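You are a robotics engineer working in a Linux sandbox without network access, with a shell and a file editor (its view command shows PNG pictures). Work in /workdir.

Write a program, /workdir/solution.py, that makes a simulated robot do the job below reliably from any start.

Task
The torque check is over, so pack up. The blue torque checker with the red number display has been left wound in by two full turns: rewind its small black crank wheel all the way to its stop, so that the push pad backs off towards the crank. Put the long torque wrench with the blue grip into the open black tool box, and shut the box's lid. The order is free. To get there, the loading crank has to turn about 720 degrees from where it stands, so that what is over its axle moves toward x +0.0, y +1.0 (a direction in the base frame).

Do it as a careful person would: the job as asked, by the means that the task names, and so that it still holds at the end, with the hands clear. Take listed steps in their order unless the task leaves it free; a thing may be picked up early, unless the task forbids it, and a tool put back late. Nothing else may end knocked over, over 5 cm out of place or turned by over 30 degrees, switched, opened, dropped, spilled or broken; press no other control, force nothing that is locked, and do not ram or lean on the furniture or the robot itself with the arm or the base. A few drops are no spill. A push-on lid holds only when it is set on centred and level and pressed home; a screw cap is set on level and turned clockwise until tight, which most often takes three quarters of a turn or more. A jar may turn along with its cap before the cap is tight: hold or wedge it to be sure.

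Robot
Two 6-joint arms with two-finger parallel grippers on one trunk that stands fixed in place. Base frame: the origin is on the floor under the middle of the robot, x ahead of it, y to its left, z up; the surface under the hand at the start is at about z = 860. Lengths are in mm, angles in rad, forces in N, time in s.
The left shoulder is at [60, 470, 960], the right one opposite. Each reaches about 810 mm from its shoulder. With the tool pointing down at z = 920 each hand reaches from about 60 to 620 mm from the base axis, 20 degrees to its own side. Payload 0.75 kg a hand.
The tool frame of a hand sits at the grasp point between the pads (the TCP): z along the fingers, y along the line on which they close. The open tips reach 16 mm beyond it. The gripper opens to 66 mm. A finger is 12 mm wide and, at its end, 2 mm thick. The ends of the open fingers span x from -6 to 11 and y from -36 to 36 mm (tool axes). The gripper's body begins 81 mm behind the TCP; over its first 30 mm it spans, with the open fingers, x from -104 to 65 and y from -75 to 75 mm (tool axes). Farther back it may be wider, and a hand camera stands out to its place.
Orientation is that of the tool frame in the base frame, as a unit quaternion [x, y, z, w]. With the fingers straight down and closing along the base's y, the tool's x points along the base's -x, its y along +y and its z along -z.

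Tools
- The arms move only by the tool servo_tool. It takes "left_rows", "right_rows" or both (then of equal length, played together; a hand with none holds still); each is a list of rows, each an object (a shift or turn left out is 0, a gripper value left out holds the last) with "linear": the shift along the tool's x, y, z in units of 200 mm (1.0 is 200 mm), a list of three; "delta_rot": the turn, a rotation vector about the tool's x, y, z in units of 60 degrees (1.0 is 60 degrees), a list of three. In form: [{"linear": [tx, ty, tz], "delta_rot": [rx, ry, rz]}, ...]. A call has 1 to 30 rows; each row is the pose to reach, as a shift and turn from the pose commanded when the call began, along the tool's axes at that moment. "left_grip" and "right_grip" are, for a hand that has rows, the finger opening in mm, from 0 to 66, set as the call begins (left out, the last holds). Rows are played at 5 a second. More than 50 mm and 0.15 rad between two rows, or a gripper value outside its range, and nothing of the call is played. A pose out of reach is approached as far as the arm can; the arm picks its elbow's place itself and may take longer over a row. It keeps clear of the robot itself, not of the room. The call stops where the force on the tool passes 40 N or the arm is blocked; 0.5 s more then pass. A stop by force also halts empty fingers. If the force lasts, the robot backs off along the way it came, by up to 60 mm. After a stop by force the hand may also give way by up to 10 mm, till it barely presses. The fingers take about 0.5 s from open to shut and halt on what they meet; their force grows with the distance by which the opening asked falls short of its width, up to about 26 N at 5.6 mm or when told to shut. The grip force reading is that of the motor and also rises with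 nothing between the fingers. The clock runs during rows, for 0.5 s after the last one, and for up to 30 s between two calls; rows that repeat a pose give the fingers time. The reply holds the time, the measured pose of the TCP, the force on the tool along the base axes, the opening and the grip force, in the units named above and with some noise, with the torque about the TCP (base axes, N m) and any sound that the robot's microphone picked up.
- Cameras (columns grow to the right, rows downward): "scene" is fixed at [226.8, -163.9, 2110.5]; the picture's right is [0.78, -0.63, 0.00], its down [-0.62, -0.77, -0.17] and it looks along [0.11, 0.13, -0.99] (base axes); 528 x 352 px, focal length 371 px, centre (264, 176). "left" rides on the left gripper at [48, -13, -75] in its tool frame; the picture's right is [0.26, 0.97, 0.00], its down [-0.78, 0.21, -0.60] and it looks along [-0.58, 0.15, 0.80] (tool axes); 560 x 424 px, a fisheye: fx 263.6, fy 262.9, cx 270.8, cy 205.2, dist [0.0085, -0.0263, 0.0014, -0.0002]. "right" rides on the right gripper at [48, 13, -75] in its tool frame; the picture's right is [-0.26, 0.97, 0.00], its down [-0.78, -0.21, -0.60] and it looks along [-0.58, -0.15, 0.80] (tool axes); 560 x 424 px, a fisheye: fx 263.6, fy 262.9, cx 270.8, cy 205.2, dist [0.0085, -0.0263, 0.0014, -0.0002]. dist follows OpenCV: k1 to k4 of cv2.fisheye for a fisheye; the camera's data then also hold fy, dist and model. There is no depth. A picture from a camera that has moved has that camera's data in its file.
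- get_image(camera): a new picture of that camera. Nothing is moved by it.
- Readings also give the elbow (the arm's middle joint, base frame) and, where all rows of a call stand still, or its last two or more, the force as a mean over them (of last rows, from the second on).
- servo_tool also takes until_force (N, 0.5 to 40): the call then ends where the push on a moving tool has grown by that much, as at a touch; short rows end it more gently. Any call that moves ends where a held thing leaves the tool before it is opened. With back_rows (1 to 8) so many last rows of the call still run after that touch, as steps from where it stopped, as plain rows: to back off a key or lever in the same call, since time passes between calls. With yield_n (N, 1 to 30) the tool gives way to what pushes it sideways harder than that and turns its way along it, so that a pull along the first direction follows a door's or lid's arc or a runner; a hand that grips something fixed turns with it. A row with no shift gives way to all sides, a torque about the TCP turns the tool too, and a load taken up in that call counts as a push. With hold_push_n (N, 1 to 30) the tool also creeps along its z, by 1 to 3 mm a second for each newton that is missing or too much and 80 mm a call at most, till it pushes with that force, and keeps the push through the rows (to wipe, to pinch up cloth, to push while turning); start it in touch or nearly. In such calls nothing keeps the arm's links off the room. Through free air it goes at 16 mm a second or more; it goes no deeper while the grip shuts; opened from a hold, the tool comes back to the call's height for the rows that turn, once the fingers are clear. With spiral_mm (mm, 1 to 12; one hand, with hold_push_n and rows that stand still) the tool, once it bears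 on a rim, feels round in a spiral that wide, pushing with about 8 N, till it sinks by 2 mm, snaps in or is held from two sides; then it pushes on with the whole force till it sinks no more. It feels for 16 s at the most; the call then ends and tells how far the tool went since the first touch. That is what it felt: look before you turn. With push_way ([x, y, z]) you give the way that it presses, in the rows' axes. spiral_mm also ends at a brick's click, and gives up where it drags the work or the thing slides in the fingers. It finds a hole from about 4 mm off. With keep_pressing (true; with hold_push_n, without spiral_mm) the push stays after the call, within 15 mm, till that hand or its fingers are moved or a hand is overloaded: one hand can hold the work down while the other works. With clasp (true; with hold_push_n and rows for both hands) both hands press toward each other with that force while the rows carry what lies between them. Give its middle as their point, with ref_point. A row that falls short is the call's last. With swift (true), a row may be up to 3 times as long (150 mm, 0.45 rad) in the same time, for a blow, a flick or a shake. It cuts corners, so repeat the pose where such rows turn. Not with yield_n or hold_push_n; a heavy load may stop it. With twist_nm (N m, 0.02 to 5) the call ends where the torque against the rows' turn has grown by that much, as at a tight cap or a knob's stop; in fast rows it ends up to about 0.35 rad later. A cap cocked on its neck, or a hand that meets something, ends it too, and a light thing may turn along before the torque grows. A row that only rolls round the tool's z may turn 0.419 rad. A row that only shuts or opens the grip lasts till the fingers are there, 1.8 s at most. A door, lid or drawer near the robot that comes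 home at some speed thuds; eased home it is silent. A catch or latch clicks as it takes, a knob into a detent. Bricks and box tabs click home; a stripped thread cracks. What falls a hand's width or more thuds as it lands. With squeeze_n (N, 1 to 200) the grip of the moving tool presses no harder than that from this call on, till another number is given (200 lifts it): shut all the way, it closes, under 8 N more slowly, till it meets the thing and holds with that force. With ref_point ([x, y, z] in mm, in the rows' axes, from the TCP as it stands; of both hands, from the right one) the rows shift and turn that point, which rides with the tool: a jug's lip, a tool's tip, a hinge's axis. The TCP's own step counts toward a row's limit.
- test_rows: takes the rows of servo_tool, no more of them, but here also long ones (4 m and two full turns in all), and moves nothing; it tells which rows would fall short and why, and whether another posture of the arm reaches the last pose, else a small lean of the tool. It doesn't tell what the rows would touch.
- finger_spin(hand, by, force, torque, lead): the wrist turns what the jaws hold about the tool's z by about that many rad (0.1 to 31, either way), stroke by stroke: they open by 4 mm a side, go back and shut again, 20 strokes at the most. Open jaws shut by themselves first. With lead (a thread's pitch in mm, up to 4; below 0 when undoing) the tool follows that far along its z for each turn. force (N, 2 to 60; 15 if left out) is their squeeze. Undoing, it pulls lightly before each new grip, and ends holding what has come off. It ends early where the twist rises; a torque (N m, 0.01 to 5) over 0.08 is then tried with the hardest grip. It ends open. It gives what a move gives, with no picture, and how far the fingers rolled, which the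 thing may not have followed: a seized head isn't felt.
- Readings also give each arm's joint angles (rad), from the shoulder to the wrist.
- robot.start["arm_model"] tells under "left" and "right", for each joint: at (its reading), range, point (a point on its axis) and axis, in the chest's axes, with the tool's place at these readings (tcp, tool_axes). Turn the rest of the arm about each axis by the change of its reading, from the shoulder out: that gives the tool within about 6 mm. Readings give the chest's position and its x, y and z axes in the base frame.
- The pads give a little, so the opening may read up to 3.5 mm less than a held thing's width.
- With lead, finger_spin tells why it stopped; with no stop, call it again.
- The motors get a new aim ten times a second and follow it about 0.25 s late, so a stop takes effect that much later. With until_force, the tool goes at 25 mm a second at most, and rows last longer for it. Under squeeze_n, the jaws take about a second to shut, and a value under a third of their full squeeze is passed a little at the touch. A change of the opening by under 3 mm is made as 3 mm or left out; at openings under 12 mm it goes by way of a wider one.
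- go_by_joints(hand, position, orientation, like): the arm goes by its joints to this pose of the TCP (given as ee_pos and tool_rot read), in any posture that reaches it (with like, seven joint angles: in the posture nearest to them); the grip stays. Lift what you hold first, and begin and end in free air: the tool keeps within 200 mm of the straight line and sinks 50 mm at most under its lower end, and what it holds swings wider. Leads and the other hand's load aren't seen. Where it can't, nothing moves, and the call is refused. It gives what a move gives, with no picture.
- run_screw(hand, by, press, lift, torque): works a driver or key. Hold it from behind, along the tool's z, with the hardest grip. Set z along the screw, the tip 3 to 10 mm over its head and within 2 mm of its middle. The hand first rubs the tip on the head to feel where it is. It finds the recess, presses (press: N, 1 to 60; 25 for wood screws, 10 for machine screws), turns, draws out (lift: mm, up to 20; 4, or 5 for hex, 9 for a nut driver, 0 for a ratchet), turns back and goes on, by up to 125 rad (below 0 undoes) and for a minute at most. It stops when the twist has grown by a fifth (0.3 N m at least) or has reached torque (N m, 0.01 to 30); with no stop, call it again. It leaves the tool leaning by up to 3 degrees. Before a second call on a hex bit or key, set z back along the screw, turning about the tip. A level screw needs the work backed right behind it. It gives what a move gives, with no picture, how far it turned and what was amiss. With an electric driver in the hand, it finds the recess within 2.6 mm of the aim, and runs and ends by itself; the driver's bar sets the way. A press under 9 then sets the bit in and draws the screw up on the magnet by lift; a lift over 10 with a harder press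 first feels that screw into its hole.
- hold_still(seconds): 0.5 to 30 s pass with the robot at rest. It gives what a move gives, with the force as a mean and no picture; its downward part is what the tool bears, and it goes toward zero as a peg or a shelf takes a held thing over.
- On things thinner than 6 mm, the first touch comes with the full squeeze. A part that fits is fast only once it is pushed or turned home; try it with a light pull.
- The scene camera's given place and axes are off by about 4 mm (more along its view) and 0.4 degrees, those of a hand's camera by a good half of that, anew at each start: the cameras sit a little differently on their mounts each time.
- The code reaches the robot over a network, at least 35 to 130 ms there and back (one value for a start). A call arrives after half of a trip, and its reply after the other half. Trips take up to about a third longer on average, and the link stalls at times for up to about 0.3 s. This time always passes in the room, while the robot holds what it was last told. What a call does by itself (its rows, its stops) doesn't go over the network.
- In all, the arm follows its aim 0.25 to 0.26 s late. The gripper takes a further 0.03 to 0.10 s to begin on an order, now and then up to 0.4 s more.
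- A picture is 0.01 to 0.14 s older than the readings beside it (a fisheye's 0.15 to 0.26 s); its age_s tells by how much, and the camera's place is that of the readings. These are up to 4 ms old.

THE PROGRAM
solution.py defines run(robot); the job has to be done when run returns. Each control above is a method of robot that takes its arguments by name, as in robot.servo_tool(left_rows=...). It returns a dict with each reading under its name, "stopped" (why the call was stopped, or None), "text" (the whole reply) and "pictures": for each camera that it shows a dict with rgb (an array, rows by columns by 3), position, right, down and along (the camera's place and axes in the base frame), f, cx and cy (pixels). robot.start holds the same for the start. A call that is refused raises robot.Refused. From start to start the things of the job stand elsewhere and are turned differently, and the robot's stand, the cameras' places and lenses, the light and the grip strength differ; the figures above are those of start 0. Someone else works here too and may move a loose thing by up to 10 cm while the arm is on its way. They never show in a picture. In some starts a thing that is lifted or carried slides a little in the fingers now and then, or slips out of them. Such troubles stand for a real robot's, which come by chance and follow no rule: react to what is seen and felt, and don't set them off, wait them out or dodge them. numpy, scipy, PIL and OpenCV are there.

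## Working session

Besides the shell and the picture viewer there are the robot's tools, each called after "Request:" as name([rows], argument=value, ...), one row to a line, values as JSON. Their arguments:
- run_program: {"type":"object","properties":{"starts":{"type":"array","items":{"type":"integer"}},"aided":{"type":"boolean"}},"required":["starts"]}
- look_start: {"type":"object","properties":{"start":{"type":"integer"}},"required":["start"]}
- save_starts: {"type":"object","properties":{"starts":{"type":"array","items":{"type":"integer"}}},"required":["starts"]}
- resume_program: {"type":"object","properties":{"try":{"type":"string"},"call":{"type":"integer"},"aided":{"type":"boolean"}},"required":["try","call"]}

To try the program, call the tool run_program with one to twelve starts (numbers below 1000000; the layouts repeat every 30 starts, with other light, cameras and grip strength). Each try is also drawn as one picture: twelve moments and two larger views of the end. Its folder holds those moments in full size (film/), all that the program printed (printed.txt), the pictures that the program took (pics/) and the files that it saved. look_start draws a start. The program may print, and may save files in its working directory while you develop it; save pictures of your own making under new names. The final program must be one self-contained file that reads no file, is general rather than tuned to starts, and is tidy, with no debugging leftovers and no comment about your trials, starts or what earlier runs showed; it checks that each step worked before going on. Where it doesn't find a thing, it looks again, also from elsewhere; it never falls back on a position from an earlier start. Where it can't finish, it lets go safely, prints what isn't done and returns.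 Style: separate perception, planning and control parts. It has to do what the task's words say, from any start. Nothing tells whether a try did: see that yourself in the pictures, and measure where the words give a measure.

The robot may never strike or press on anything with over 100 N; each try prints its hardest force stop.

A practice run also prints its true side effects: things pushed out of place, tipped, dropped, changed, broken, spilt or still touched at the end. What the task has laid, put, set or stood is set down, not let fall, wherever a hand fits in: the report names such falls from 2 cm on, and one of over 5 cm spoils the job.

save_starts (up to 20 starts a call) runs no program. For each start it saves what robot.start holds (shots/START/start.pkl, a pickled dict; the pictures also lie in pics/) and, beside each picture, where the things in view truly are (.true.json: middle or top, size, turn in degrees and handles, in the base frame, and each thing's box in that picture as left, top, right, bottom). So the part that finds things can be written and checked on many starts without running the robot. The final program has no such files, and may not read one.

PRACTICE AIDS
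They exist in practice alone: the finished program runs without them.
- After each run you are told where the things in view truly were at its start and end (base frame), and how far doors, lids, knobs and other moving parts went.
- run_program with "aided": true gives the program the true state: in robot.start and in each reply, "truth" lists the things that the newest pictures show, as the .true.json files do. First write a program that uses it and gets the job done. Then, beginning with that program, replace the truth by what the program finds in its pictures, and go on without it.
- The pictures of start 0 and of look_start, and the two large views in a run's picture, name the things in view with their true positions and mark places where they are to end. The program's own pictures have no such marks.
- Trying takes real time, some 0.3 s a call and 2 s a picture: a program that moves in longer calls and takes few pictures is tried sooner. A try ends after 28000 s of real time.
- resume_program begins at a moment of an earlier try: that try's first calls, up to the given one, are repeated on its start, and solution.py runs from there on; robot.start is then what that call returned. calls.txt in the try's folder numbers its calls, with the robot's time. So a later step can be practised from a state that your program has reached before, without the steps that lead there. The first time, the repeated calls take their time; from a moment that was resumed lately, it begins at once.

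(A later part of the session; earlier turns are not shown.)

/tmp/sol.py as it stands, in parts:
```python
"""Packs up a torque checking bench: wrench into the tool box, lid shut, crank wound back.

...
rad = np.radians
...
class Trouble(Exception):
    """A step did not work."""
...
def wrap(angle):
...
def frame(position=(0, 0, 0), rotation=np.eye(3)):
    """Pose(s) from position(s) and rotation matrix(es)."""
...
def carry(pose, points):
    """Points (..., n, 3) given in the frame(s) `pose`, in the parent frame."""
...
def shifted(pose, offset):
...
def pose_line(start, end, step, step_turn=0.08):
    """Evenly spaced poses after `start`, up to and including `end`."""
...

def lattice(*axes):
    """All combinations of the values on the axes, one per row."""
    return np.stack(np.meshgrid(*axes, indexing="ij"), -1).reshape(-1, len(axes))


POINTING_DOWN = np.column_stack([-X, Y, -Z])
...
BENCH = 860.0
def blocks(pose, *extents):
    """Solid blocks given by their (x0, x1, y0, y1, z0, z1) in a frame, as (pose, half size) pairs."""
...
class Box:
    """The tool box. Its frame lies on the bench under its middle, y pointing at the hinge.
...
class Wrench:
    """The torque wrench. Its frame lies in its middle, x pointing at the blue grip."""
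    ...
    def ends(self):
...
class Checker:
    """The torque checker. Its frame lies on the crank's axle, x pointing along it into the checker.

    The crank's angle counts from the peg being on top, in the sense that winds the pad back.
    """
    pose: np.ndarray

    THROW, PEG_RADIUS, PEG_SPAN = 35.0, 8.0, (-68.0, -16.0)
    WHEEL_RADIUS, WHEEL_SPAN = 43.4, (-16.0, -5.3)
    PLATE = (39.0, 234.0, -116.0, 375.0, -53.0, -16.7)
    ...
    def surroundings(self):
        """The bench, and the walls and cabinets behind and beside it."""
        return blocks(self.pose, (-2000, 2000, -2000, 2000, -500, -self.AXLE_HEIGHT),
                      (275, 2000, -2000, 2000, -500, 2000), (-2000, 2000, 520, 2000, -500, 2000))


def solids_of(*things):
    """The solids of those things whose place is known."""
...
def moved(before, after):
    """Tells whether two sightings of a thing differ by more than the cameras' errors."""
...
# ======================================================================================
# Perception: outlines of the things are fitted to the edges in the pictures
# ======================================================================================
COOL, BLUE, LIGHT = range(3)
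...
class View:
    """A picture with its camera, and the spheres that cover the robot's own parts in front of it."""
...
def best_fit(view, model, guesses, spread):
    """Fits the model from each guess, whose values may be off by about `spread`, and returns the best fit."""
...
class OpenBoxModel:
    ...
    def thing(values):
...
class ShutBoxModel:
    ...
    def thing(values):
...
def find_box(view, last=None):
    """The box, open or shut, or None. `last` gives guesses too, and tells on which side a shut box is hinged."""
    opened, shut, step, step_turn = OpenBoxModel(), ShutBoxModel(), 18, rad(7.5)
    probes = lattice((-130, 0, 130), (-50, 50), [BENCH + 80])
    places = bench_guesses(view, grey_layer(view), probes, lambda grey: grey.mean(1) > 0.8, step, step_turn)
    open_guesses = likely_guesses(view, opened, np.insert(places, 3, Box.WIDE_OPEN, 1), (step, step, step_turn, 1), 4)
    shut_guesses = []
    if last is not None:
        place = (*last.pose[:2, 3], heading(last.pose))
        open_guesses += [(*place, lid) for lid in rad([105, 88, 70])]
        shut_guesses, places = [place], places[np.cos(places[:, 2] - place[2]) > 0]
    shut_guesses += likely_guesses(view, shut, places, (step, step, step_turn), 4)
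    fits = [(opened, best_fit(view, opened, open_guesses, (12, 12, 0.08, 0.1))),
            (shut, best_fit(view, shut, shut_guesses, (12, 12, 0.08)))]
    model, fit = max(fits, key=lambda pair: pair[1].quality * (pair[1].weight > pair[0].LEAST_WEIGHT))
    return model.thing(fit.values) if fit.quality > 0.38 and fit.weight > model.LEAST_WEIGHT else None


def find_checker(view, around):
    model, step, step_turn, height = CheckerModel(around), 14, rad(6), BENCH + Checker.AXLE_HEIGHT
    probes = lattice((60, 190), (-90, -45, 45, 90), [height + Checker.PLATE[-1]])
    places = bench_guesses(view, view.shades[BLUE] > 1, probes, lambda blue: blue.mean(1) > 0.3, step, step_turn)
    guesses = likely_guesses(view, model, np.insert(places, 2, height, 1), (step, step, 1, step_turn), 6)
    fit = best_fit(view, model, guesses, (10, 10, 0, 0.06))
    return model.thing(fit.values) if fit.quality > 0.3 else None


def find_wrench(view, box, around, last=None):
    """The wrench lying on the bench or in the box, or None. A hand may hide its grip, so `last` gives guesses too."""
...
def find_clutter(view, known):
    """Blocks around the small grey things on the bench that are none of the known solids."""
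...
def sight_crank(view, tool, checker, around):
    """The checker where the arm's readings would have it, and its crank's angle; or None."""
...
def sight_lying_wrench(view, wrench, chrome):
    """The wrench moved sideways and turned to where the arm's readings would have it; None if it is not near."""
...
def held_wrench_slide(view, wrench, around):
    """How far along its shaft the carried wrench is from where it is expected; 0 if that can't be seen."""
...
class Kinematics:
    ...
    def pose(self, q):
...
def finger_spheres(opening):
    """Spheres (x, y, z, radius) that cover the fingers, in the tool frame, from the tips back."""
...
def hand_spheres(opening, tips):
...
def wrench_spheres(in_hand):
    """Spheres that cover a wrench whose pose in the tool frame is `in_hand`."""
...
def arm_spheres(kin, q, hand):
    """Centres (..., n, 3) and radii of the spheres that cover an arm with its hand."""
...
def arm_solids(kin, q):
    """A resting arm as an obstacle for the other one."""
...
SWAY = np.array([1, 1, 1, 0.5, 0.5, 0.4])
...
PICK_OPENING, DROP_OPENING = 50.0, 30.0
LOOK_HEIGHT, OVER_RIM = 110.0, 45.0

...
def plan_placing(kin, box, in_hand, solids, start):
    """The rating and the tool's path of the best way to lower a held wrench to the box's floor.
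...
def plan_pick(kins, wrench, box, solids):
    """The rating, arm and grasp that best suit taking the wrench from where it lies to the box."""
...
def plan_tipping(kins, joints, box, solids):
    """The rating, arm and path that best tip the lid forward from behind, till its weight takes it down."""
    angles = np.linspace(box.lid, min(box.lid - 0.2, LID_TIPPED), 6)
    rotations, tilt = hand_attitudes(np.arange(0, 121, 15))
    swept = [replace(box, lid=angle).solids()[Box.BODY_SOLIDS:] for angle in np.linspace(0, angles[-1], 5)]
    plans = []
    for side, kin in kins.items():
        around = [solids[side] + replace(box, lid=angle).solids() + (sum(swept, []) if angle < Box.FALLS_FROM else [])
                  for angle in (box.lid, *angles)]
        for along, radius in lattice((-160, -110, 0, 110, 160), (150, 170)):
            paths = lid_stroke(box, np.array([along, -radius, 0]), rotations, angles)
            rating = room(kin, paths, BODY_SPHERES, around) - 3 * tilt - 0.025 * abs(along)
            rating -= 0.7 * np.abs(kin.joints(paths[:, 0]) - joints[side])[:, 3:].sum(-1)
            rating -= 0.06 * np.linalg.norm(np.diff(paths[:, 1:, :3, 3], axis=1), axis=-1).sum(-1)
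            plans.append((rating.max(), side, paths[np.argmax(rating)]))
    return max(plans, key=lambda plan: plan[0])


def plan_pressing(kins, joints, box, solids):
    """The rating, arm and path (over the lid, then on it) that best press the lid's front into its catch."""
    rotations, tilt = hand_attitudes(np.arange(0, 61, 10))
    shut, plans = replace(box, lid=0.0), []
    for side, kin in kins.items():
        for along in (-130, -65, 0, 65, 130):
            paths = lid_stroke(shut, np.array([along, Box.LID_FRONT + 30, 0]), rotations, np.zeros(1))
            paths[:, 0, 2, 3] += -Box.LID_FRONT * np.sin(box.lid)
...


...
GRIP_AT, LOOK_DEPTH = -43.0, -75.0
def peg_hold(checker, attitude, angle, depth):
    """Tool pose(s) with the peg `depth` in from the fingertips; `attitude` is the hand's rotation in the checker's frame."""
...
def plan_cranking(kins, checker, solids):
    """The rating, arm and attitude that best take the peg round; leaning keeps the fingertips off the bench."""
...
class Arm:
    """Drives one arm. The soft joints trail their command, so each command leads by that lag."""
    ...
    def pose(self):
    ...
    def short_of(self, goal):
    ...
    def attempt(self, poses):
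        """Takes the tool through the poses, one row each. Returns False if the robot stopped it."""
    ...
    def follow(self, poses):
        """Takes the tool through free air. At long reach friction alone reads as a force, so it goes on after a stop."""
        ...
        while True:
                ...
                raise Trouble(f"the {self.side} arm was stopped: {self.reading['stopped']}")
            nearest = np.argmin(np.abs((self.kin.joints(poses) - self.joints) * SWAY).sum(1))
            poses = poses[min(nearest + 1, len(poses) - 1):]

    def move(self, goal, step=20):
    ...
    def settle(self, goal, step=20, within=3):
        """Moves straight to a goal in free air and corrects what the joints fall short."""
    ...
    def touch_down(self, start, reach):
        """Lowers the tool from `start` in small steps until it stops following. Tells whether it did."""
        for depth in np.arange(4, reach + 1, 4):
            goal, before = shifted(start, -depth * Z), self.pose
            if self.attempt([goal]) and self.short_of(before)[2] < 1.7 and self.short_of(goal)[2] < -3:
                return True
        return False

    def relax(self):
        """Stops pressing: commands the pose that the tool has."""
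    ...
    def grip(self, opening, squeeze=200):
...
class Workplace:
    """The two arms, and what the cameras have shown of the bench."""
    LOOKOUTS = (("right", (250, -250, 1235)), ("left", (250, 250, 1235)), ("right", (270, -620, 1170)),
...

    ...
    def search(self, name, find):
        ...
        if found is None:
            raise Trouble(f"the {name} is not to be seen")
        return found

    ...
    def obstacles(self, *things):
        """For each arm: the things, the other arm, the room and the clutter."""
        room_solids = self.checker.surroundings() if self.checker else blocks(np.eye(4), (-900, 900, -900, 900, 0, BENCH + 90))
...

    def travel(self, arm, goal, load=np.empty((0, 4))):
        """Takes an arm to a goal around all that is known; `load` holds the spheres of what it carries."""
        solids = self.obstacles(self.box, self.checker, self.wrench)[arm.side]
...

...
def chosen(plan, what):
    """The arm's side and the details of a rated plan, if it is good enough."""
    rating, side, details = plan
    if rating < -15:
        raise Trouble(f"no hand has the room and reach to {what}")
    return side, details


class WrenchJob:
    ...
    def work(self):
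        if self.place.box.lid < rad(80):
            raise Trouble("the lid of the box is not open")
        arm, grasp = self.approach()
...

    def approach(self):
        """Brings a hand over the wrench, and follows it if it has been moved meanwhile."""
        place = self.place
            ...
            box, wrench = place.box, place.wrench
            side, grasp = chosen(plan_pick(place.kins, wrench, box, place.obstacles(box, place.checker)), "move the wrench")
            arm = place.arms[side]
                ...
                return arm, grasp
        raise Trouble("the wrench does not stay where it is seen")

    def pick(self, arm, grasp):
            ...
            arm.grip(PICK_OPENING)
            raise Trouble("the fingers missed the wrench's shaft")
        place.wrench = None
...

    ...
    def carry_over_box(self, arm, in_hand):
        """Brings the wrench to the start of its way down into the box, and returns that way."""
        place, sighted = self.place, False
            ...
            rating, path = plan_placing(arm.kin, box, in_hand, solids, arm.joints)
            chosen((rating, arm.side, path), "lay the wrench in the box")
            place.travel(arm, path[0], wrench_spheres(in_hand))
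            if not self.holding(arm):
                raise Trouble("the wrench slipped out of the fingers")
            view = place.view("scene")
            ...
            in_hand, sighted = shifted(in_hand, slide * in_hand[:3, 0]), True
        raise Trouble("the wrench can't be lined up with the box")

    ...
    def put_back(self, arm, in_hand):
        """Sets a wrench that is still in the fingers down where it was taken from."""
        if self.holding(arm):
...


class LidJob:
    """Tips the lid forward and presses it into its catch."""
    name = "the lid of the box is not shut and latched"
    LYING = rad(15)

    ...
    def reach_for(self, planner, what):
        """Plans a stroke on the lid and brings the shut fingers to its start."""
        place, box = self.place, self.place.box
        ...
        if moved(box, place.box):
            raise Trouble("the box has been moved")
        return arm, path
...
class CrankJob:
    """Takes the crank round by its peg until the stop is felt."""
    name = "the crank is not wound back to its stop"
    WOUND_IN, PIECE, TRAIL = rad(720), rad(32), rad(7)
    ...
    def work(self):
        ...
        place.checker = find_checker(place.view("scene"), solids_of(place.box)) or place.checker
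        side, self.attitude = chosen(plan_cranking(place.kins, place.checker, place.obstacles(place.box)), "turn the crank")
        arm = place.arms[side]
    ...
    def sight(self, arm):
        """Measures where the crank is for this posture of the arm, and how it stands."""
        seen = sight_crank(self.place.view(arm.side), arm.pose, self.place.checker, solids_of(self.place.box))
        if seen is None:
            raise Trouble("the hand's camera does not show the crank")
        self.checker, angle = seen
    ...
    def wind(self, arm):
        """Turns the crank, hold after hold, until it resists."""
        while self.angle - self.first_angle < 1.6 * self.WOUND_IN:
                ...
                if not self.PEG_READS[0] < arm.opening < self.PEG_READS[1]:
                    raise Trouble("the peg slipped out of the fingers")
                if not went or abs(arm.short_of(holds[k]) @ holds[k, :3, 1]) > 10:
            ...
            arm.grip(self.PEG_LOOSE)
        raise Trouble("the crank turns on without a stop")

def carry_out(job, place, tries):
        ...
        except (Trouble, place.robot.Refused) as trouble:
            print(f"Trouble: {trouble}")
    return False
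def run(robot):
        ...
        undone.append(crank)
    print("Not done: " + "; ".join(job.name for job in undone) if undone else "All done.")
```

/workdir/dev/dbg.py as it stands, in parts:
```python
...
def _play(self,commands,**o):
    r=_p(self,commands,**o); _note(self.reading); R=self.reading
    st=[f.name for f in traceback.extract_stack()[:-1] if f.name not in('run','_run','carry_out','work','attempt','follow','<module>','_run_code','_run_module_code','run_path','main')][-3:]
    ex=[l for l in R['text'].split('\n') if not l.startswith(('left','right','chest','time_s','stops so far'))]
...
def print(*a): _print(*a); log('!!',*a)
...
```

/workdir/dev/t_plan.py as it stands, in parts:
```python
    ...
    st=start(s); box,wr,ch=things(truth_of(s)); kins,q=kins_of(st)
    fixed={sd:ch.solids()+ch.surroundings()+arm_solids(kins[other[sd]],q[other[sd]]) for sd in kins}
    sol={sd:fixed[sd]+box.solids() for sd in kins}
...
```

```bash
cd /workdir; python - <<'E'
p='src/cd_finders.py'; s=open(p).read()
a=s.index('    fits = [(opened,'); b=s.index('def find_checker')
s=s[:a]+'''    model, fit = opened, best_fit(view, opened, open_guesses, (12, 12, 0.08, 0.1))
    shut_fit = best_fit(view, shut, shut_guesses, (12, 12, 0.08))
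    if fit.weight < opened.LEAST_WEIGHT or shut_fit.quality > 1.15 * fit.quality:
        model, fit = shut, shut_fit
    return model.thing(fit.values) if fit.quality > 0.38 and fit.weight >= model.LEAST_WEIGHT else None


'''+s[b:]
open(p,'w').write(s)
p='src/g_arm.py'; s=open(p).read()
s=s.replace('''            nearest = np.argmin(np.abs((self.kin.joints(poses) - self.joints) * SWAY).sum(1))
            poses = poses[min(nearest + 1, len(poses) - 1):]
''','''            poses = self.rest_of(poses)

    def rest_of(self, poses):
        """The poses of a way that still lie ahead of the arm."""
        nearest = np.argmin(np.abs((self.kin.joints(poses) - self.joints) * SWAY).sum(1))
        return poses[min(nearest + 1, len(poses) - 1):]

    def back_out(self, way):
        """Goes back along a way, from as far as the tool has got."""
        self.follow(self.rest_of(way[::-1]))
''')
open(p,'w').write(s)
p='src/a_geometry.py'; s=open(p).read()
s=s.replace('''def lattice(''','''def pose_way(corners, step, step_turn=0.08):
    """Closely spaced poses through the corners, from the first to the last."""
    legs = [pose_line(start, end, step, step_turn) for start, end in zip(corners, corners[1:])]
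    return np.concatenate([corners[:1], *legs])


def lattice(''')
open(p,'w').write(s)
E
cat > src/h_task.py <<'E'


class Workplace:
    """The two arms, and what the cameras have shown of the bench."""
    LOOKOUTS = (("right", (250, -250, 1235)), ("left", (250, 250, 1235)), ("right", (270, -620, 1170)),
                ("left", (270, 560, 1170)))

    def __init__(self, robot):
        self.robot = robot
        self.arms = {side: Arm(robot, side) for side in ("left", "right")}
        self.kins = {side: arm.kin for side, arm in self.arms.items()}
        self.box = self.checker = self.wrench = None
        self.clutter = []

    @property
    def joints(self):
        return {side: arm.joints for side, arm in self.arms.items()}

    @property
    def clicks(self):
        return sum(arm.clicks for arm in self.arms.values())

    def view(self, camera):
        picture = self.robot.get_image(camera=camera)["pictures"][camera]
        if camera == "scene":
            parts = [arm_spheres(arm.kin, arm.joints, hand_spheres(arm.opening, tips=True)) for arm in self.arms.values()]
            return View(picture, np.vstack([np.column_stack(part) for part in parts]))
        arm = self.arms[camera]
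        fingers = finger_spheres(arm.opening)
        return View(picture, np.column_stack([carry(arm.pose, fingers[:, :3]), fingers[:, 3]]))

    def search(self, name, find, view):
        """Looks for a thing in a view; failing that, with the hands elsewhere and with their cameras."""
        found = find(view)
        for side, place in self.LOOKOUTS:
            if found is not None:
                break
            self.travel(self.arms[side], frame(place, POINTING_DOWN))
            found = find(self.view("scene")) or find(self.view(side))
            self.go_home(self.arms[side])
        if found is None:
            raise Trouble(f"the {name} is not to be seen")
        return found

    def survey(self, with_wrench=False):
        """Brings the hands out of the way and finds the things anew."""
        for arm in self.arms.values():
            self.go_home(arm)
        scene = self.view("scene")
        self.box = self.search("tool box", lambda view: find_box(view, self.box), scene)
        self.checker = find_checker(scene, solids_of(self.box)) or self.checker
        self.wrench = None
        if with_wrench:
            self.wrench = self.search("wrench", lambda view: find_wrench(view, self.box, solids_of(self.checker)), scene)
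        self.clutter = find_clutter(scene, solids_of(self.box, self.checker, self.wrench))

    def box_has_moved(self, view):
        """Tells whether the view shows the box elsewhere than it was known to be, and notes its new place."""
        seen = find_box(view, self.box)
        if seen is None or seen.is_open != self.box.is_open or not moved(self.box, seen):
            return False
        self.box = seen
        return True

    def obstacles(self, *things):
        """For each arm: the things, the other arm, the room and the clutter."""
        common = BENCH_SOLIDS + (self.checker.surroundings() if self.checker else []) + self.clutter + solids_of(*things)
        return {side: common + arm_solids(other.kin, other.joints)
                for side, other in zip(self.arms, reversed(self.arms.values()))}

    def travel(self, arm, goal, load=np.empty((0, 4))):
        """Takes an arm to a goal around all that is known; `load` holds the spheres of what it carries."""
        solids = self.obstacles(self.box, self.checker, self.wrench)[arm.side]
        arm.travel(goal, np.vstack([hand_spheres(arm.opening, tips=True), load]), solids)

    def go_home(self, arm):
        if np.linalg.norm(arm.short_of(arm.home)) > 20:
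            self.travel(arm, arm.home)


def chosen(plan, what):
    """The arm's side and the details of a rated plan, if it is good enough."""
    rating, side, details = plan
    if rating < -15:
        raise Trouble(f"no hand has the room and reach to {what}")
    return side, details


class WrenchJob:
    """Takes the wrench from where it lies and lays it on the floor of the box."""
    undone = "the wrench is not laid in the box"
    SHAFT_READS = (12, 19)

    def __init__(self, place):
        self.place, self.in_box, self.fallen, self.taken_from = place, False, False, None

    def is_done(self):
        place, self.in_box = self.place, False
        place.survey(with_wrench=True)
        self.in_box = place.box.holds(place.wrench.ends()).all()
        return self.in_box and not self.fallen

    def work(self):
        if not self.place.box.is_open:
            raise Trouble("the lid of the box is not open")
        arm, grasp = self.approach()
        in_hand = np.linalg.inv(grasp)
        try:
            self.pick(arm, grasp)
            self.lay_in_box(arm, self.carry_over_box(arm, in_hand))
        finally:
            if self.fallen and self.holding(arm):
                self.put_back(arm, in_hand)

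    def holding(self, arm):
        return self.SHAFT_READS[0] < arm.opening < self.SHAFT_READS[1]

    def approach(self):
        """Brings a hand over the wrench, and follows it if it has been moved meanwhile."""
        place = self.place
        for _ in range(3):
            box, wrench = place.box, place.wrench
            side, grasp = chosen(plan_pick(place.kins, wrench, box, place.obstacles(box, place.checker)), "move the wrench")
            arm = place.arms[side]
            for other in place.arms.values():
                if other is not arm:
                    place.go_home(other)
            arm.grip(PICK_OPENING)
            place.travel(arm, shifted(wrench.pose @ grasp, LOOK_HEIGHT * Z))
            view = place.view("scene")
            box_moved = place.box_has_moved(view)
            seen = find_wrench(view, place.box, solids_of(place.checker), wrench) or wrench
            if not box_moved and not moved(wrench, seen):
                return arm, grasp
            place.wrench = seen
        raise Trouble("the wrench does not stay where it is seen")

    def pick(self, arm, grasp):
        place, wrench = self.place, self.place.wrench
        arm.settle(shifted(wrench.pose @ grasp, CLOSE_LOOK_HEIGHT * Z), 15)
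        hold = (sight_lying_wrench(place.view(arm.side), wrench, LIGHT if self.in_box else COOL) or wrench).pose @ grasp
        try:
            arm.settle(shifted(hold, 45 * Z))
            arm.grip(DROP_OPENING + 6)
            arm.settle(shifted(hold, 20 * Z), 10)
            arm.touch_down(shifted(hold, 20 * Z), 36)
            arm.grip(0)
            if not self.holding(arm):
                arm.grip(PICK_OPENING)
                raise Trouble("the fingers missed the wrench's shaft")
            place.wrench, self.taken_from, self.fallen = None, arm.pose, True
        finally:
            arm.move(shifted(hold, LOOK_HEIGHT * Z), 12)

    def carry_over_box(self, arm, in_hand):
        """Brings the wrench to the start of its way down into the box, and returns that way."""
        place, sighted = self.place, False
        for _ in range(5):
            solids = place.obstacles(place.box, place.checker)[arm.side]
            rating, path = plan_placing(arm.kin, place.box, in_hand, solids, arm.joints)
            chosen((rating, arm.side, path), "lay the wrench in the box")
            place.travel(arm, path[0], wrench_spheres(in_hand))
            if not self.holding(arm):
                raise Trouble("the wrench slipped out of the fingers")
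            view = place.view("scene")
            if place.box_has_moved(view):
                continue
            slide = held_wrench_slide(view, Wrench(arm.pose @ in_hand), place.box.solids())
            if abs(slide) < (9 if sighted else 4):
                return path
            in_hand, sighted = shifted(in_hand, slide * in_hand[:3, 0]), True
        raise Trouble("the wrench can't be lined up with the box")

    def lay_in_box(self, arm, path):
        way = pose_way(path[:-1], 12, 0.04)
        try:
            arm.follow(way[1:])
            arm.settle(way[-1])
            self.set_down(arm, way[-1], 44, DROP_OPENING)
        finally:
            arm.back_out(way)

    def put_back(self, arm, in_hand):
        """Sets a wrench that is still in the fingers down where it was taken from."""
        over, near = (shifted(self.taken_from, height * Z) for height in (LOOK_HEIGHT, 20))
        self.place.travel(arm, over, wrench_spheres(in_hand))
        arm.move(near, 12)
        self.set_down(arm, near, 32, PICK_OPENING)
        arm.move(over, 12)

    def set_down(self, arm, start, reach, opening):
        arm.touch_down(start, reach)
        if not self.holding(arm):
            raise Trouble("the wrench slipped out of the fingers")
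        arm.grip(opening)
        self.fallen = False


class LidJob:
    """Tips the lid forward and presses it into its catch."""
    undone = "the lid of the box is not shut and latched"

    def __init__(self, place):
        self.place, self.clicks_before = place, place.clicks

    def is_done(self):
        self.place.survey()
        return not self.place.box.is_open and self.place.clicks > self.clicks_before

    def work(self):
        if self.place.box.is_open:
            self.tip()
        else:
            self.press()

    def reach_for(self, planner, what):
        """Plans a stroke on the lid and brings the shut fingers to its start."""
        place = self.place
        side, path = chosen(planner(place.kins, place.joints, place.box, place.obstacles(place.checker)), what)
        arm = place.arms[side]
        arm.grip(0)
        place.travel(arm, path[0])
        if place.box_has_moved(place.view("scene")):
            raise Trouble("the box has been moved")
        return arm, path

    def tip(self):
        place = self.place
        arm, path = self.reach_for(plan_tipping, "tip the lid")
        way = pose_way(path, 10)
        try:
            arm.follow(way[1:])
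        except Trouble:
            arm.back_out(way)
            raise
        place.box = find_box(place.view("scene"), place.box) or replace(place.box, lid=Box.ON_CATCH)

    def press(self):
        arm, (over, on) = self.reach_for(plan_pressing, "press the lid")
        clicks = arm.clicks
        arm.move(shifted(on, 18 * Z), 8)
        for depth in range(-12, 53, 4):
            if not arm.attempt([shifted(on, -depth * Z)]) or arm.clicks > clicks:
                break
        arm.move(over, 12)


class CrankJob:
    """Takes the crank round by its peg until the stop is felt."""
    undone = "the crank is not wound back to its stop"
    WOUND_IN, PIECE, TRAIL = rad(720), rad(32), rad(7)
    PEG_READS, PEG_SQUEEZE, PEG_LOOSE = (8, 19), 8, 24
    # The peg rolls along the fingers, so each turn takes three holds: from angle and depth, to angle and depth.
    HOLDS = ((0, 10, rad(130), 22), (rad(130), 8, rad(240), 14), (rad(240), 26, rad(360), 14))

    def __init__(self, place):
        self.place, self.first_angle, self.angle, self.at_stop = place, None, 0.0, False
        self.checker = self.attitude = None

    def is_done(self):
        self.place.survey()
        return self.at_stop

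    def work(self):
        place = self.place
        if place.checker is None:
            place.checker = place.search("torque checker", lambda view: find_checker(view, solids_of(place.box)),
                                         place.view("scene"))
        side, self.attitude = chosen(plan_cranking(place.kins, place.checker, place.obstacles(place.box)), "turn the crank")
        arm = place.arms[side]
        lookout = peg_hold(place.checker, self.attitude, 0, LOOK_DEPTH)
        arm.grip(66)
        place.travel(arm, lookout)
        self.sight(arm)
        arm.grip(self.PEG_LOOSE + 10)
        try:
            arm.settle(self.hold(self.angle, -25))
            self.wind(arm)
        finally:
            arm.relax()
            arm.grip(40)
            arm.move(shifted(arm.pose, -45 * arm.pose[:3, 2]), 10)
            arm.move(lookout)
        arm.grip(66)
        self.sight(arm)
        self.at_stop = self.angle - self.first_angle > self.WOUND_IN - rad(30)

    def sight(self, arm):
        """Measures where the crank is for this posture of the arm, and how it stands."""
        seen = sight_crank(self.place.view(arm.side), arm.pose, self.place.checker, solids_of(self.place.box))
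        if seen is None:
            raise Trouble("the hand's camera does not show the crank")
        self.checker, angle = seen
        self.angle += wrap(angle - self.angle)
        if self.first_angle is None:
            self.first_angle = self.angle

    def hold(self, angle, depth):
        return peg_hold(self.checker, self.attitude, angle, depth)

    def wind(self, arm):
        """Turns the crank, hold after hold, until it resists."""
        while self.angle - self.first_angle < 1.6 * self.WOUND_IN:
            turns, ahead = divmod(self.angle + rad(20), 2 * np.pi)
            start, start_depth, end, end_depth = next(hold for hold in self.HOLDS if ahead < hold[2])
            span = np.array([start, end]) + 2 * np.pi * turns
            angles = np.linspace(self.angle, span[1], 1 + 4 * round((span[1] - self.angle) / self.PIECE))
            holds = self.hold(angles, np.interp(angles, span, (start_depth, end_depth)))
            arm.settle(holds[0], 8)
            arm.grip(0, self.PEG_SQUEEZE)
            for k in range(4, len(angles), 4):
                went = arm.attempt(holds[k - 3:k + 1])
                if not self.PEG_READS[0] < arm.opening < self.PEG_READS[1]:
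                    raise Trouble("the peg slipped out of the fingers")
                if not went or abs(arm.short_of(holds[k]) @ holds[k, :3, 1]) > 10:
                    return
                self.angle = angles[k] - self.TRAIL
            arm.grip(self.PEG_LOOSE)
        raise Trouble("the crank turns on without a stop")


def carry_out(job, tries):
    """Works at a job until it checks out as done."""
    for tries_left in range(tries, -1, -1):
        try:
            if job.is_done():
                return True
            if tries_left:
                job.work()
        except (Trouble, job.place.robot.Refused) as trouble:
            print(f"Trouble: {trouble}")
    return False


def run(robot):
    place, undone = Workplace(robot), []
    wrench = WrenchJob(place)
    if not carry_out(wrench, 5):
        undone.append(wrench.undone)
    if not (wrench.in_box and carry_out(LidJob(place), 7)):
        undone.append(LidJob.undone)
    if not carry_out(CrankJob(place), 5):
        undone.append(CrankJob.undone)
    print("Not done: " + "; ".join(undone) if undone else "All done.")
E
python - <<'E'
p='/workdir/src/b_things.py'; s=open(p).read()
s=s.replace('''        """The bench, and the walls and cabinets behind and beside it."""
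        return blocks(self.pose, (-2000, 2000, -2000, 2000, -500, -self.AXLE_HEIGHT),
                      (275, 2000, -2000, 2000, -500, 2000), (-2000, 2000, 520, 2000, -500, 2000))
''','''        """The walls and cabinets behind and beside it."""
        return blocks(self.pose, (275, 2000, -2000, 2000, -500, 2000), (-2000, 2000, 520, 2000, -500, 2000))


BENCH_SOLIDS = blocks(np.eye(4), (-2000, 2000, -2000, 2000, 0, BENCH))
''')
open(p,'w').write(s)
p='/workdir/src/e_plan_jobs.py'; s=open(p).read()
s=s.replace("LOOK_HEIGHT, OVER_RIM = 110.0, 45.0","LOOK_HEIGHT, CLOSE_LOOK_HEIGHT, OVER_RIM = 110.0, 55.0, 45.0")
open(p,'w').write(s)
p='/workdir/src/g_arm.py'; s=open(p).read()
s=s.replace('''        """Lowers the tool from `start` in small steps until it stops following. Tells whether it did."""
        for depth in np.arange(4, reach + 1, 4):
            goal, before = shifted(start, -depth * Z), self.pose
            if self.attempt([goal]) and self.short_of(before)[2] < 1.7 and self.short_of(goal)[2] < -3:
                return True
        return False
''','''        """Lowers the tool from `start` in small steps until it stops following, and lets it rest there."""
        for depth in np.arange(4, reach + 1, 4):
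            goal, before = shifted(start, -depth * Z), self.pose
            if self.attempt([goal]) and self.short_of(before)[2] < 1.7 and self.short_of(goal)[2] < -3:
                break
        self.relax()
''')
open(p,'w').write(s)
p='/workdir/dev/dbg.py'; s=open(p).read()
s=s.replace("('run','_run',","('run','_run','_run_module_as_main','is_done',")
open(p,'w').write(s)
E
grep -n "surroundings" dev/*.py; sed -i 's/ch.surroundings()/BENCH_SOLIDS+ch.surroundings()/' dev/t_plan.py; ./mk.sh dev/none.py; python -m pyflakes /tmp/sol.py 2>&1 | head
```

```text
dev/t_dbg.py:6:    fixed={sd:ch.solids()+ch.surroundings()+arm_solids(kins[other[sd]],q[other[sd]]) for sd in kins}
dev/t_plan.py:6:    fixed={sd:ch.solids()+ch.surroundings()+arm_solids(kins[other[sd]],q[other[sd]]) for sd in kins}
dev/t_plan.py:19:        sh=replace(box,lid=0.0); r,side,a=plan_cranking(kins,ch,{sd:ch.surroundings()+arm_solids(kins[other[sd]],q[other[sd]])+sh.solids() for sd in kins}); out+=['| crank %.0f'%r,side[0],int(np.degrees(np.arctan2(-a[1,2],-a[2,2]))),int(np.degrees(np.arcsin(a[0,2]))),a[0,0]<0]
dev/x_lid.py:13:    fixed={sd:ch.solids()+ch.surroundings()+arm_solids(kins[other[sd]],arms[other[sd]].joints) for sd in kins}
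dev/x_views.py:3:    piv=np.array(th['loading crank']['pivot']); ch=Checker(frame(piv)); sol=ch.solids()+ch.surroundings()
python3.13: No module named pyflakes
```

Request:
run_program(starts=[2,3,4,5,9,12], aided=true)

```text
start 2: the program ran to its end; ended at 202 s after 113 calls; force stops 0; side effects: none; picture: runs/012_start2/film.png
truly, at the start (base frame, mm): loading crank middle [508.0, 420.0, 919.0], turned to 720.0 degrees (shut 0.0, open 1080.0); torque wrench middle [420.0, -245.0, 871.0], turned 0.0 degrees; tool box middle [406.0, 97.0, 921.0], turned 85.0 degrees; tool box lid middle [232.0, 111.0, 1077.0], turned to 105.0 degrees (shut 0.0, open 105.0); tool battery middle [550.0, -347.0, 892.0], turned -90.0 degrees; torque checker push pad middle [624.0, 420.0, 919.0], slid to -0.0 (shut 0.0, open 26.0); red rag middle [453.0, -701.0, 861.0], its own corners [[324.0, -638.0, 861.0], [386.0, -825.0, 862.0], [575.0, -763.0, 861.0], [513.0, -576.0, 861.0]], 100% lying open
truly, at the end (base frame, mm): loading crank middle [508.0, 420.0, 919.0], turned to 0.0 degrees (shut 0.0, open 1080.0); tool box middle [406.0, 97.0, 922.0], turned 85.0 degrees; tool box lid middle [407.0, 97.0, 1027.0], turned to -0.0 degrees (shut 0.0, open 105.0); torque checker screw nut middle [569.0, 420.0, 919.0], slid to 0.0 (shut -1.0, open 37.0); tool battery middle [550.0, -347.0, 892.0], turned -90.0 degrees; torque checker push pad middle [600.0, 420.0, 919.0], slid to -0.0 (shut 0.0, open 26.0); red rag middle [453.0, -701.0, 861.0], its own corners [[324.0, -638.0, 861.0], [386.0, -825.0, 862.0], [575.0, -763.0, 861.0], [513.0, -576.0, 861.0]], 100% lying open
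truly, parts that move: loading crank turns from 0 (shut) to 1080 (open) degrees: 720 at the start, -0 to 720 on the way, 0 at the end; tool box lid turns from 0 (shut) to 105 (open) degrees: 105 at the start, -0 to 105 on the way, -0 at the end; torque checker push pad slides from 0 (shut) to 26 (open) mm: -0 at the start, -0 to -0 on the way, -0 at the end; battery charger power switch turns from 0 (shut) to 90 (open) degrees: 0 at the start, 0 to 0 on the way, 0 at the end; thirty millimetre black bolt drawer slides from 0 (shut) to 126 (open) mm: 0 at the start, 0 to 0 on the way, 0 at the end; twelve millimetre black bolt drawer slides from 0 (shut) to 126 (open) mm: 0 at the start, 0 to 0 on the way, 0 at the end; twelve millimetre brass bolt drawer slides from 0 (shut) to 126 (open) mm: 0 at the start, 0 to 0 on the way, 0 at the end; torque checker screw nut slides from -1 (shut) to 37 (open) mm: 0 at the start, 0 to 0 on the way, 0 at the end
All done.

start 3: the program ran to its end; ended at 222 s after 121 calls; force stops 0; side effects: none; picture: runs/012_start3/film.png
truly, at the start (base frame, mm): loading crank middle [458.0, 470.0, 919.0], turned to 720.0 degrees (shut 0.0, open 1080.0); torque wrench middle [400.0, -204.0, 873.0], turned 177.0 degrees; tool box middle [329.0, 70.0, 921.0], turned -90.0 degrees; tool box lid middle [504.0, 70.0, 1077.0], turned to 105.0 degrees (shut 0.0, open 105.0); tool battery middle [464.0, -350.0, 892.0], turned -90.0 degrees; red rag middle [403.0, -651.0, 861.0], its own corners [[274.0, -588.0, 861.0], [336.0, -775.0, 862.0], [525.0, -713.0, 861.0], [463.0, -526.0, 861.0]], 100% lying open; torque checker push pad middle [574.0, 470.0, 919.0], slid to -0.0 (shut 0.0, open 26.0)
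truly, at the end (base frame, mm): loading crank middle [458.0, 470.0, 919.0], turned to 0.0 degrees (shut 0.0, open 1080.0); torque wrench middle [328.0, 71.0, 877.0], turned 89.0 degrees; tool box middle [329.0, 70.0, 922.0], turned -90.0 degrees; tool box lid middle [328.0, 70.0, 1027.0], turned to -0.0 degrees (shut 0.0, open 105.0); torque checker screw nut middle [519.0, 470.0, 919.0], slid to 0.0 (shut -1.0, open 37.0); tool battery middle [464.0, -350.0, 892.0], turned -90.0 degrees; torque checker push pad middle [550.0, 470.0, 919.0], slid to -0.0 (shut 0.0, open 26.0); red rag middle [403.0, -651.0, 861.0], its own corners [[274.0, -588.0, 861.0], [336.0, -775.0, 862.0], [525.0, -713.0, 861.0], [463.0, -526.0, 861.0]], 100% lying open
truly, parts that move: loading crank turns from 0 (shut) to 1080 (open) degrees: 720 at the start, -0 to 720.9 on the way, 0 at the end; tool box lid turns from 0 (shut) to 105 (open) degrees: 105 at the start, -0 to 105 on the way, -0 at the end; torque checker push pad slides from 0 (shut) to 26 (open) mm: -0 at the start, -0 to -0 on the way, -0 at the end; twelve millimetre black bolt drawer slides from 0 (shut) to 126 (open) mm: 0 at the start, 0 to 0 on the way, 0 at the end; thirty millimetre black bolt drawer slides from 0 (shut) to 126 (open) mm: 0 at the start, 0 to 0 on the way, 0 at the end; thirty millimetre stainless bolt drawer slides from 0 (shut) to 126 (open) mm: 0 at the start, 0 to 0 on the way, 0 at the end; sixteen millimetre black bolt drawer slides from 0 (shut) to 126 (open) mm: 0 at the start, 0 to 0 on the way, 0 at the end; thirty-five millimetre black bolt drawer slides from 0 (shut) to 126 (open) mm: 0 at the start, 0 to 0 on the way, 0 at the end
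All done.

start 4: the program ran to its end; ended at 347 s after 189 calls; force stops 5, the hardest at 40 N; side effects: none; picture: runs/012_start4/film.png
truly, at the start (base frame, mm): loading crank middle [558.0, 270.0, 919.0], turned to 720.0 degrees (shut 0.0, open 1080.0); torque wrench middle [472.0, -353.0, 873.0], turned 179.0 degrees; tool box middle [440.0, 9.0, 921.0], turned 91.0 degrees; tool box lid middle [265.0, 6.0, 1077.0], turned to 105.0 degrees (shut 0.0, open 105.0); tool battery middle [600.0, -476.0, 892.0], turned -90.0 degrees
truly, at the end (base frame, mm): loading crank middle [558.0, 271.0, 911.0], turned to 555.4 degrees (shut 0.0, open 1080.0); torque wrench middle [422.0, 12.0, 877.0], turned -90.0 degrees; tool box middle [441.0, 10.0, 922.0], turned 91.0 degrees; tool box lid middle [442.0, 10.0, 1027.0], turned to -0.0 degrees (shut 0.0, open 105.0); tool battery middle [600.0, -476.0, 892.0], turned -90.0 degrees
truly, parts that move: loading crank turns from 0 (shut) to 1080 (open) degrees: 720 at the start, 551.1 to 720 on the way, 555.4 at the end; tool box lid turns from 0 (shut) to 105 (open) degrees: 105 at the start, -0 to 105 on the way, -0 at the end; battery charger power switch turns from 0 (shut) to 90 (open) degrees: 0 at the start, 0 to 0 on the way, 0 at the end; torque checker push pad slides from 0 (shut) to 26 (open) mm: -0 at the start, -0 to -0 on the way, -0 at the end
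Trouble: the right arm was stopped: stopped in row 9 (right hand): the held thing left the tool; the commanded pose is now the measured one
Not done: the crank is not wound back to its stop

start 5: the program ran to its end; ended at 425 s after 210 calls; force stops 11, the hardest at 40 N; side effects: none; picture: runs/012_start5/film.png
truly, at the start (base frame, mm): loading crank middle [558.0, 420.0, 919.0], turned to 720.0 degrees (shut 0.0, open 1080.0); torque wrench middle [514.0, -233.0, 873.0], turned -168.0 degrees; tool box middle [464.0, 134.0, 921.0], turned -103.0 degrees; tool box lid middle [634.0, 94.0, 1077.0], turned to 105.0 degrees (shut 0.0, open 105.0); tool battery middle [600.0, -341.0, 892.0], turned -90.0 degrees; red rag middle [503.0, -701.0, 861.0], its own corners [[374.0, -638.0, 861.0], [436.0, -825.0, 862.0], [625.0, -763.0, 861.0], [563.0, -576.0, 861.0]], 100% lying open; torque checker push pad middle [674.0, 420.0, 919.0], slid to -0.0 (shut 0.0, open 26.0)
truly, at the end (base frame, mm): loading crank middle [558.0, 421.0, 919.0], turned to 342.9 degrees (shut 0.0, open 1080.0); tool box middle [464.0, 134.0, 922.0], turned -103.0 degrees; tool box lid middle [463.0, 134.0, 1027.0], turned to -0.0 degrees (shut 0.0, open 105.0); tool battery middle [600.0, -341.0, 892.0], turned -90.0 degrees; red rag middle [503.0, -701.0, 861.0], its own corners [[374.0, -638.0, 861.0], [436.0, -825.0, 862.0], [625.0, -763.0, 861.0], [563.0, -576.0, 861.0]], 100% lying open; torque checker push pad middle [661.0, 420.0, 919.0], slid to -0.0 (shut 0.0, open 26.0)
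truly, parts that move: loading crank turns from 0 (shut) to 1080 (open) degrees: 720 at the start, 342.9 to 720 on the way, 342.9 at the end; tool box lid turns from 0 (shut) to 105 (open) degrees: 105 at the start, -0 to 105 on the way, -0 at the end; torque checker push pad slides from 0 (shut) to 26 (open) mm: -0 at the start, -0 to -0 on the way, -0 at the end; thirty millimetre black bolt drawer slides from 0 (shut) to 126 (open) mm: 0 at the start, 0 to 0 on the way, 0 at the end; twelve millimetre black bolt drawer slides from 0 (shut) to 126 (open) mm: 0 at the start, 0 to 0 on the way, 0 at the end; twelve millimetre brass bolt drawer slides from 0 (shut) to 126 (open) mm: 0 at the start, 0 to 0 on the way, 0 at the end; thirty millimetre stainless bolt drawer slides from 0 (shut) to 126 (open) mm: 0 at the start, 0 to 0 on the way, 0 at the end; battery charger power switch turns from 0 (shut) to 90 (open) degrees: 0 at the start, 0 to 0 on the way, 0 at the end
Not done: the crank is not wound back to its stop

start 9: the program ran to its end; ended at 266 s after 149 calls; force stops 0; side effects: none; picture: runs/012_start9/film.png
truly, at the start (base frame, mm): loading crank middle [458.0, 420.0, 919.0], turned to 720.0 degrees (shut 0.0, open 1080.0); torque wrench middle [441.0, -108.0, 873.0], turned 177.0 degrees; tool box middle [383.0, 160.0, 921.0], turned 82.0 degrees; tool box lid middle [210.0, 183.0, 1077.0], turned to 105.0 degrees (shut 0.0, open 105.0); torque checker push pad middle [574.0, 420.0, 919.0], slid to -0.0 (shut 0.0, open 26.0); red rag middle [403.0, -701.0, 861.0], its own corners [[274.0, -638.0, 861.0], [336.0, -825.0, 862.0], [525.0, -763.0, 861.0], [463.0, -576.0, 861.0]], 100% lying open; tool battery middle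 [500.0, -238.0, 892.0], turned -90.0 degrees
truly, at the end (base frame, mm): loading crank middle [458.0, 422.0, 911.0], turned to 205.7 degrees (shut 0.0, open 1080.0); torque wrench middle [531.0, -87.0, 873.0], turned 177.0 degrees; tool box middle [384.0, 162.0, 922.0], turned 83.0 degrees; tool box lid middle [211.0, 184.0, 1077.0], turned to 105.0 degrees (shut 0.0, open 105.0); torque checker screw nut middle [525.0, 420.0, 919.0], slid to 6.9 (shut -1.0, open 37.0); torque checker push pad middle [557.0, 420.0, 919.0], slid to -0.0 (shut 0.0, open 26.0); red rag middle [403.0, -701.0, 861.0], its own corners [[274.0, -638.0, 861.0], [336.0, -825.0, 862.0], [525.0, -763.0, 861.0], [463.0, -576.0, 861.0]], 100% lying open; tool battery middle [500.0, -238.0, 892.0], turned -90.0 degrees
truly, parts that move: loading crank turns from 0 (shut) to 1080 (open) degrees: 720 at the start, 192.7 to 720 on the way, 205.7 at the end; tool box lid turns from 0 (shut) to 105 (open) degrees: 105 at the start, 105 to 105 on the way, 105 at the end; torque checker push pad slides from 0 (shut) to 26 (open) mm: -0 at the start, -0 to -0 on the way, -0 at the end; battery charger power switch turns from 0 (shut) to 90 (open) degrees: 0 at the start, 0 to 0 on the way, 0 at the end; torque checker screw nut slides from -1 (shut) to 37 (open) mm: 6.6 at the start, 6.4 to 6.9 on the way, 6.9 at the end
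Trouble: the fingers missed the wrench's shaft
Trouble: no hand has the room and reach to move the wrench
Trouble: no hand has the room and reach to move the wrench
Trouble: no hand has the room and reach to move the wrench
Trouble: no hand has the room and reach to move the wrench
Not done: the wrench is not laid in the box; the lid of the box is not shut and latched; the crank is not wound back to its stop

start 12: the program ran to its end; ended at 313 s after 166 calls; force stops 0; side effects: none; picture: runs/012_start12/film.png
truly, at the start (base frame, mm): loading crank middle [558.0, 420.0, 919.0], turned to 720.0 degrees (shut 0.0, open 1080.0); torque wrench middle [423.0, -383.0, 873.0], turned -94.0 degrees; tool box middle [414.0, 20.0, 921.0], turned -90.0 degrees; tool box lid middle [589.0, 20.0, 1077.0], turned to 105.0 degrees (shut 0.0, open 105.0); tool battery middle [549.0, -400.0, 892.0], turned -90.0 degrees; red rag middle [503.0, -701.0, 861.0], its own corners [[374.0, -638.0, 861.0], [436.0, -825.0, 862.0], [625.0, -763.0, 861.0], [563.0, -576.0, 861.0]], 100% lying open; torque checker push pad middle [674.0, 420.0, 919.0], slid to -0.0 (shut 0.0, open 26.0)
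truly, at the end (base frame, mm): loading crank middle [558.0, 420.0, 919.0], turned to 0.0 degrees (shut 0.0, open 1080.0); torque wrench middle [417.0, 25.0, 877.0], turned -86.0 degrees; tool box middle [414.0, 20.0, 922.0], turned -90.0 degrees; tool box lid middle [413.0, 20.0, 1027.0], turned to -0.0 degrees (shut 0.0, open 105.0); tool battery middle [549.0, -400.0, 892.0], turned -90.0 degrees; torque checker screw nut middle [619.0, 420.0, 919.0], slid to 0.0 (shut -1.0, open 37.0); torque checker push pad middle [650.0, 420.0, 919.0], slid to -0.0 (shut 0.0, open 26.0); red rag middle [503.0, -701.0, 861.0], its own corners [[374.0, -638.0, 861.0], [436.0, -825.0, 862.0], [625.0, -763.0, 861.0], [563.0, -576.0, 861.0]], 100% lying open
truly, parts that move: loading crank turns from 0 (shut) to 1080 (open) degrees: 720 at the start, -0 to 720 on the way, 0 at the end; tool box lid turns from 0 (shut) to 105 (open) degrees: 105 at the start, -0 to 105 on the way, -0 at the end; torque checker push pad slides from 0 (shut) to 26 (open) mm: -0 at the start, -0 to -0 on the way, -0 at the end; battery charger power switch turns from 0 (shut) to 90 (open) degrees: 0 at the start, 0 to 0 on the way, 0 at the end; torque checker screw nut slides from -1 (shut) to 37 (open) mm: 6.2 at the start, -0 to 6.3 on the way, 0 at the end
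All done.
```

```bash
cd /workdir; ls runs | tail -3
```

```text
012_start4
012_start5
012_start9
```

```bash
cd /workdir; python lg.py 012 | awk '/==/{p=($2=="012_start9")} p' | cut -c1-150 | head -48
```

```text
== 012_start9
 # find_box [378.3 166.5 860] 82.4 lid 105 w128 q0.62 w58 q0.53 
 # find_checker [469.2 426.3 915] -0.2 w223 q0.65 
 # find_wrench [433.2 -100.2 873] 175.6 w82 q0.58 w0 q0.00 
 # plan_pick -5 right z[-0.53 -0.3 -0.79] x[0.8 -0.2 -0.5]
6 r approach>grip 4 [300.2 -470.5 1157.9] o50.0 F [-1 -1 -1] e1.39 W[441, -108, 873] 177/0 B[383, 160] 82 L105.0
10 r approach>travel>travel 19 [418.4 -102.8 979.5] o50.0 F [3 3 6] e1.51 W[441, -108, 873] 177/0 B[383, 160] 82 L105.0
11 r travel>settle 1 [419 -98.7 983] o50.0 F [-2 -3 -6] e1.50 W[441, -108, 873] 177/0 B[383, 160] 82 L105.0
 # find_box [378.3 166.4 860] 82.4 lid 105 w128 q0.62 w58 q0.52 
 # find_wrench None w54 q0.35 w0 q0.00 
15 r pick>settle 4 [420.7 -102.8 929.8] o50.0 F [1 3 6] e1.59 W[506, -93, 873] 177/0 B[383, 160] 82 L105.0
 # sight_lying_wrench [432.6 -107.6 873] 168.3 w65 q0.45 [-43.28 7.39 0 -0.13 -0.18]
16 r pick>settle 2 [420 -107.9 919.1] o50.0 F [2 0 4] e1.60 W[531, -87, 873] 177/0 B[383, 160] 82 L105.0
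18 r pick>grip 4 [420.1 -108.5 918.1] o36.0 F [0 -1 4] e1.59 W[531, -87, 873] 177/0 B[383, 160] 82 L105.0
21 r pick>settle 2 [422 -103.7 910.9] o36.0 F [-2 -8 29] e1.61 W[531, -87, 873] 177/0 B[384, 162] 83 L105.0 x3
22 r pick>touch_down 1 [423.7 -103.6 912] o36.0 F [-2 -5 38] e1.62 W[531, -87, 873] 177/0 B[384, 162] 83 L105.0
23 r pick>touch_down>relax 1 [424.1 -103.6 912.3] o36.0 F [1 2 19] e1.62 W[531, -87, 873] 177/0 B[384, 162] 83 L105.0
26 r pick>grip 4 [423.7 -103.7 912.2] o49.9 F [-2 -2 17] e1.62 W[531, -87, 873] 177/0 B[384, 162] 83 L105.0 x2
28 r pick>move 7 [412.9 -106.8 954.1] o49.9 F [0 -1 -8] e1.50 W[531, -87, 873] 177/0 B[384, 162] 83 L105.0
!! Trouble: the fingers missed the wrench's shaft
33 r go_home>travel>travel 19 [304.2 -466.7 1146.3] o49.9 F [0 0 -8] e1.40 W[531, -87, 873] 177/0 B[384, 162] 83 L105.0
34 r travel>settle 1 [303 -470.8 1153.3] o49.9 F [1 0 -5] e1.39 W[531, -87, 873] 177/0 B[384, 162] 83 L105.0 x2
 # find_box [379 168.1 860] 82.6 lid 105 w128 q0.62 w58 q0.52 
 # find_checker [469.1 426.3 915] -0.2 w220 q0.65 
 # find_wrench [523.1 -80.4 873] 176.5 w82 q0.60 w0 q0.00 
 # plan_pick (-inf, None, None)
!! Trouble: no hand has the room and reach to move the wrench
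 # find_box [379 168.1 860] 82.6 lid 105 w128 q0.62 w58 q0.53 
 # find_checker [469.2 426.3 915] -0.2 w220 q0.65 
 # find_wrench [522.8 -80.1 873] 176.2 w82 q0.59 w0 q0.00 
 # plan_pick (-inf, None, None)
!! Trouble: no hand has the room and reach to move the wrench
 # find_box [378.8 168.1 860] 82.5 lid 105 w128 q0.62 w58 q0.52 
 # find_checker [469.2 426.3 915] -0.2 w220 q0.65 
 # find_wrench [522.8 -79.9 873] 176.2 w82 q0.58 w0 q0.00 
 # plan_pick (-inf, None, None)
!! Trouble: no hand has the room and reach to move the wrench
 # find_box [378.9 168.1 860] 82.6 lid 105 w128 q0.62 w58 q0.52 
 # find_checker [469.2 425.9 915] -0.2 w220 q0.65 
 # find_wrench [523.4 -80.9 873] 176.9 w82 q0.60 w0 q0.00 
 # plan_pick (-inf, None, None)
!! Trouble: no hand has the room and reach to move the wrench
 # find_box [379 168.2 860] 82.6 lid 105 w128 q0.62 w58 q0.53 
 # find_checker [469.2 426.3 915] -0.2 w220 q0.65 
 # find_wrench [522.1 -80.6 873] 176.7 w82 q0.60 w0 q0.00 
 # find_box [379 168.1 860] 82.6 lid 105 w128 q0.61 w58 q0.52 
 # find_checker [469.2 426.2 915] -0.2 w220 q0.65 
 # plan_cranking 15 left z[0.17 -0.56 -0.81] x[-1 -0.1 -0.1]
```

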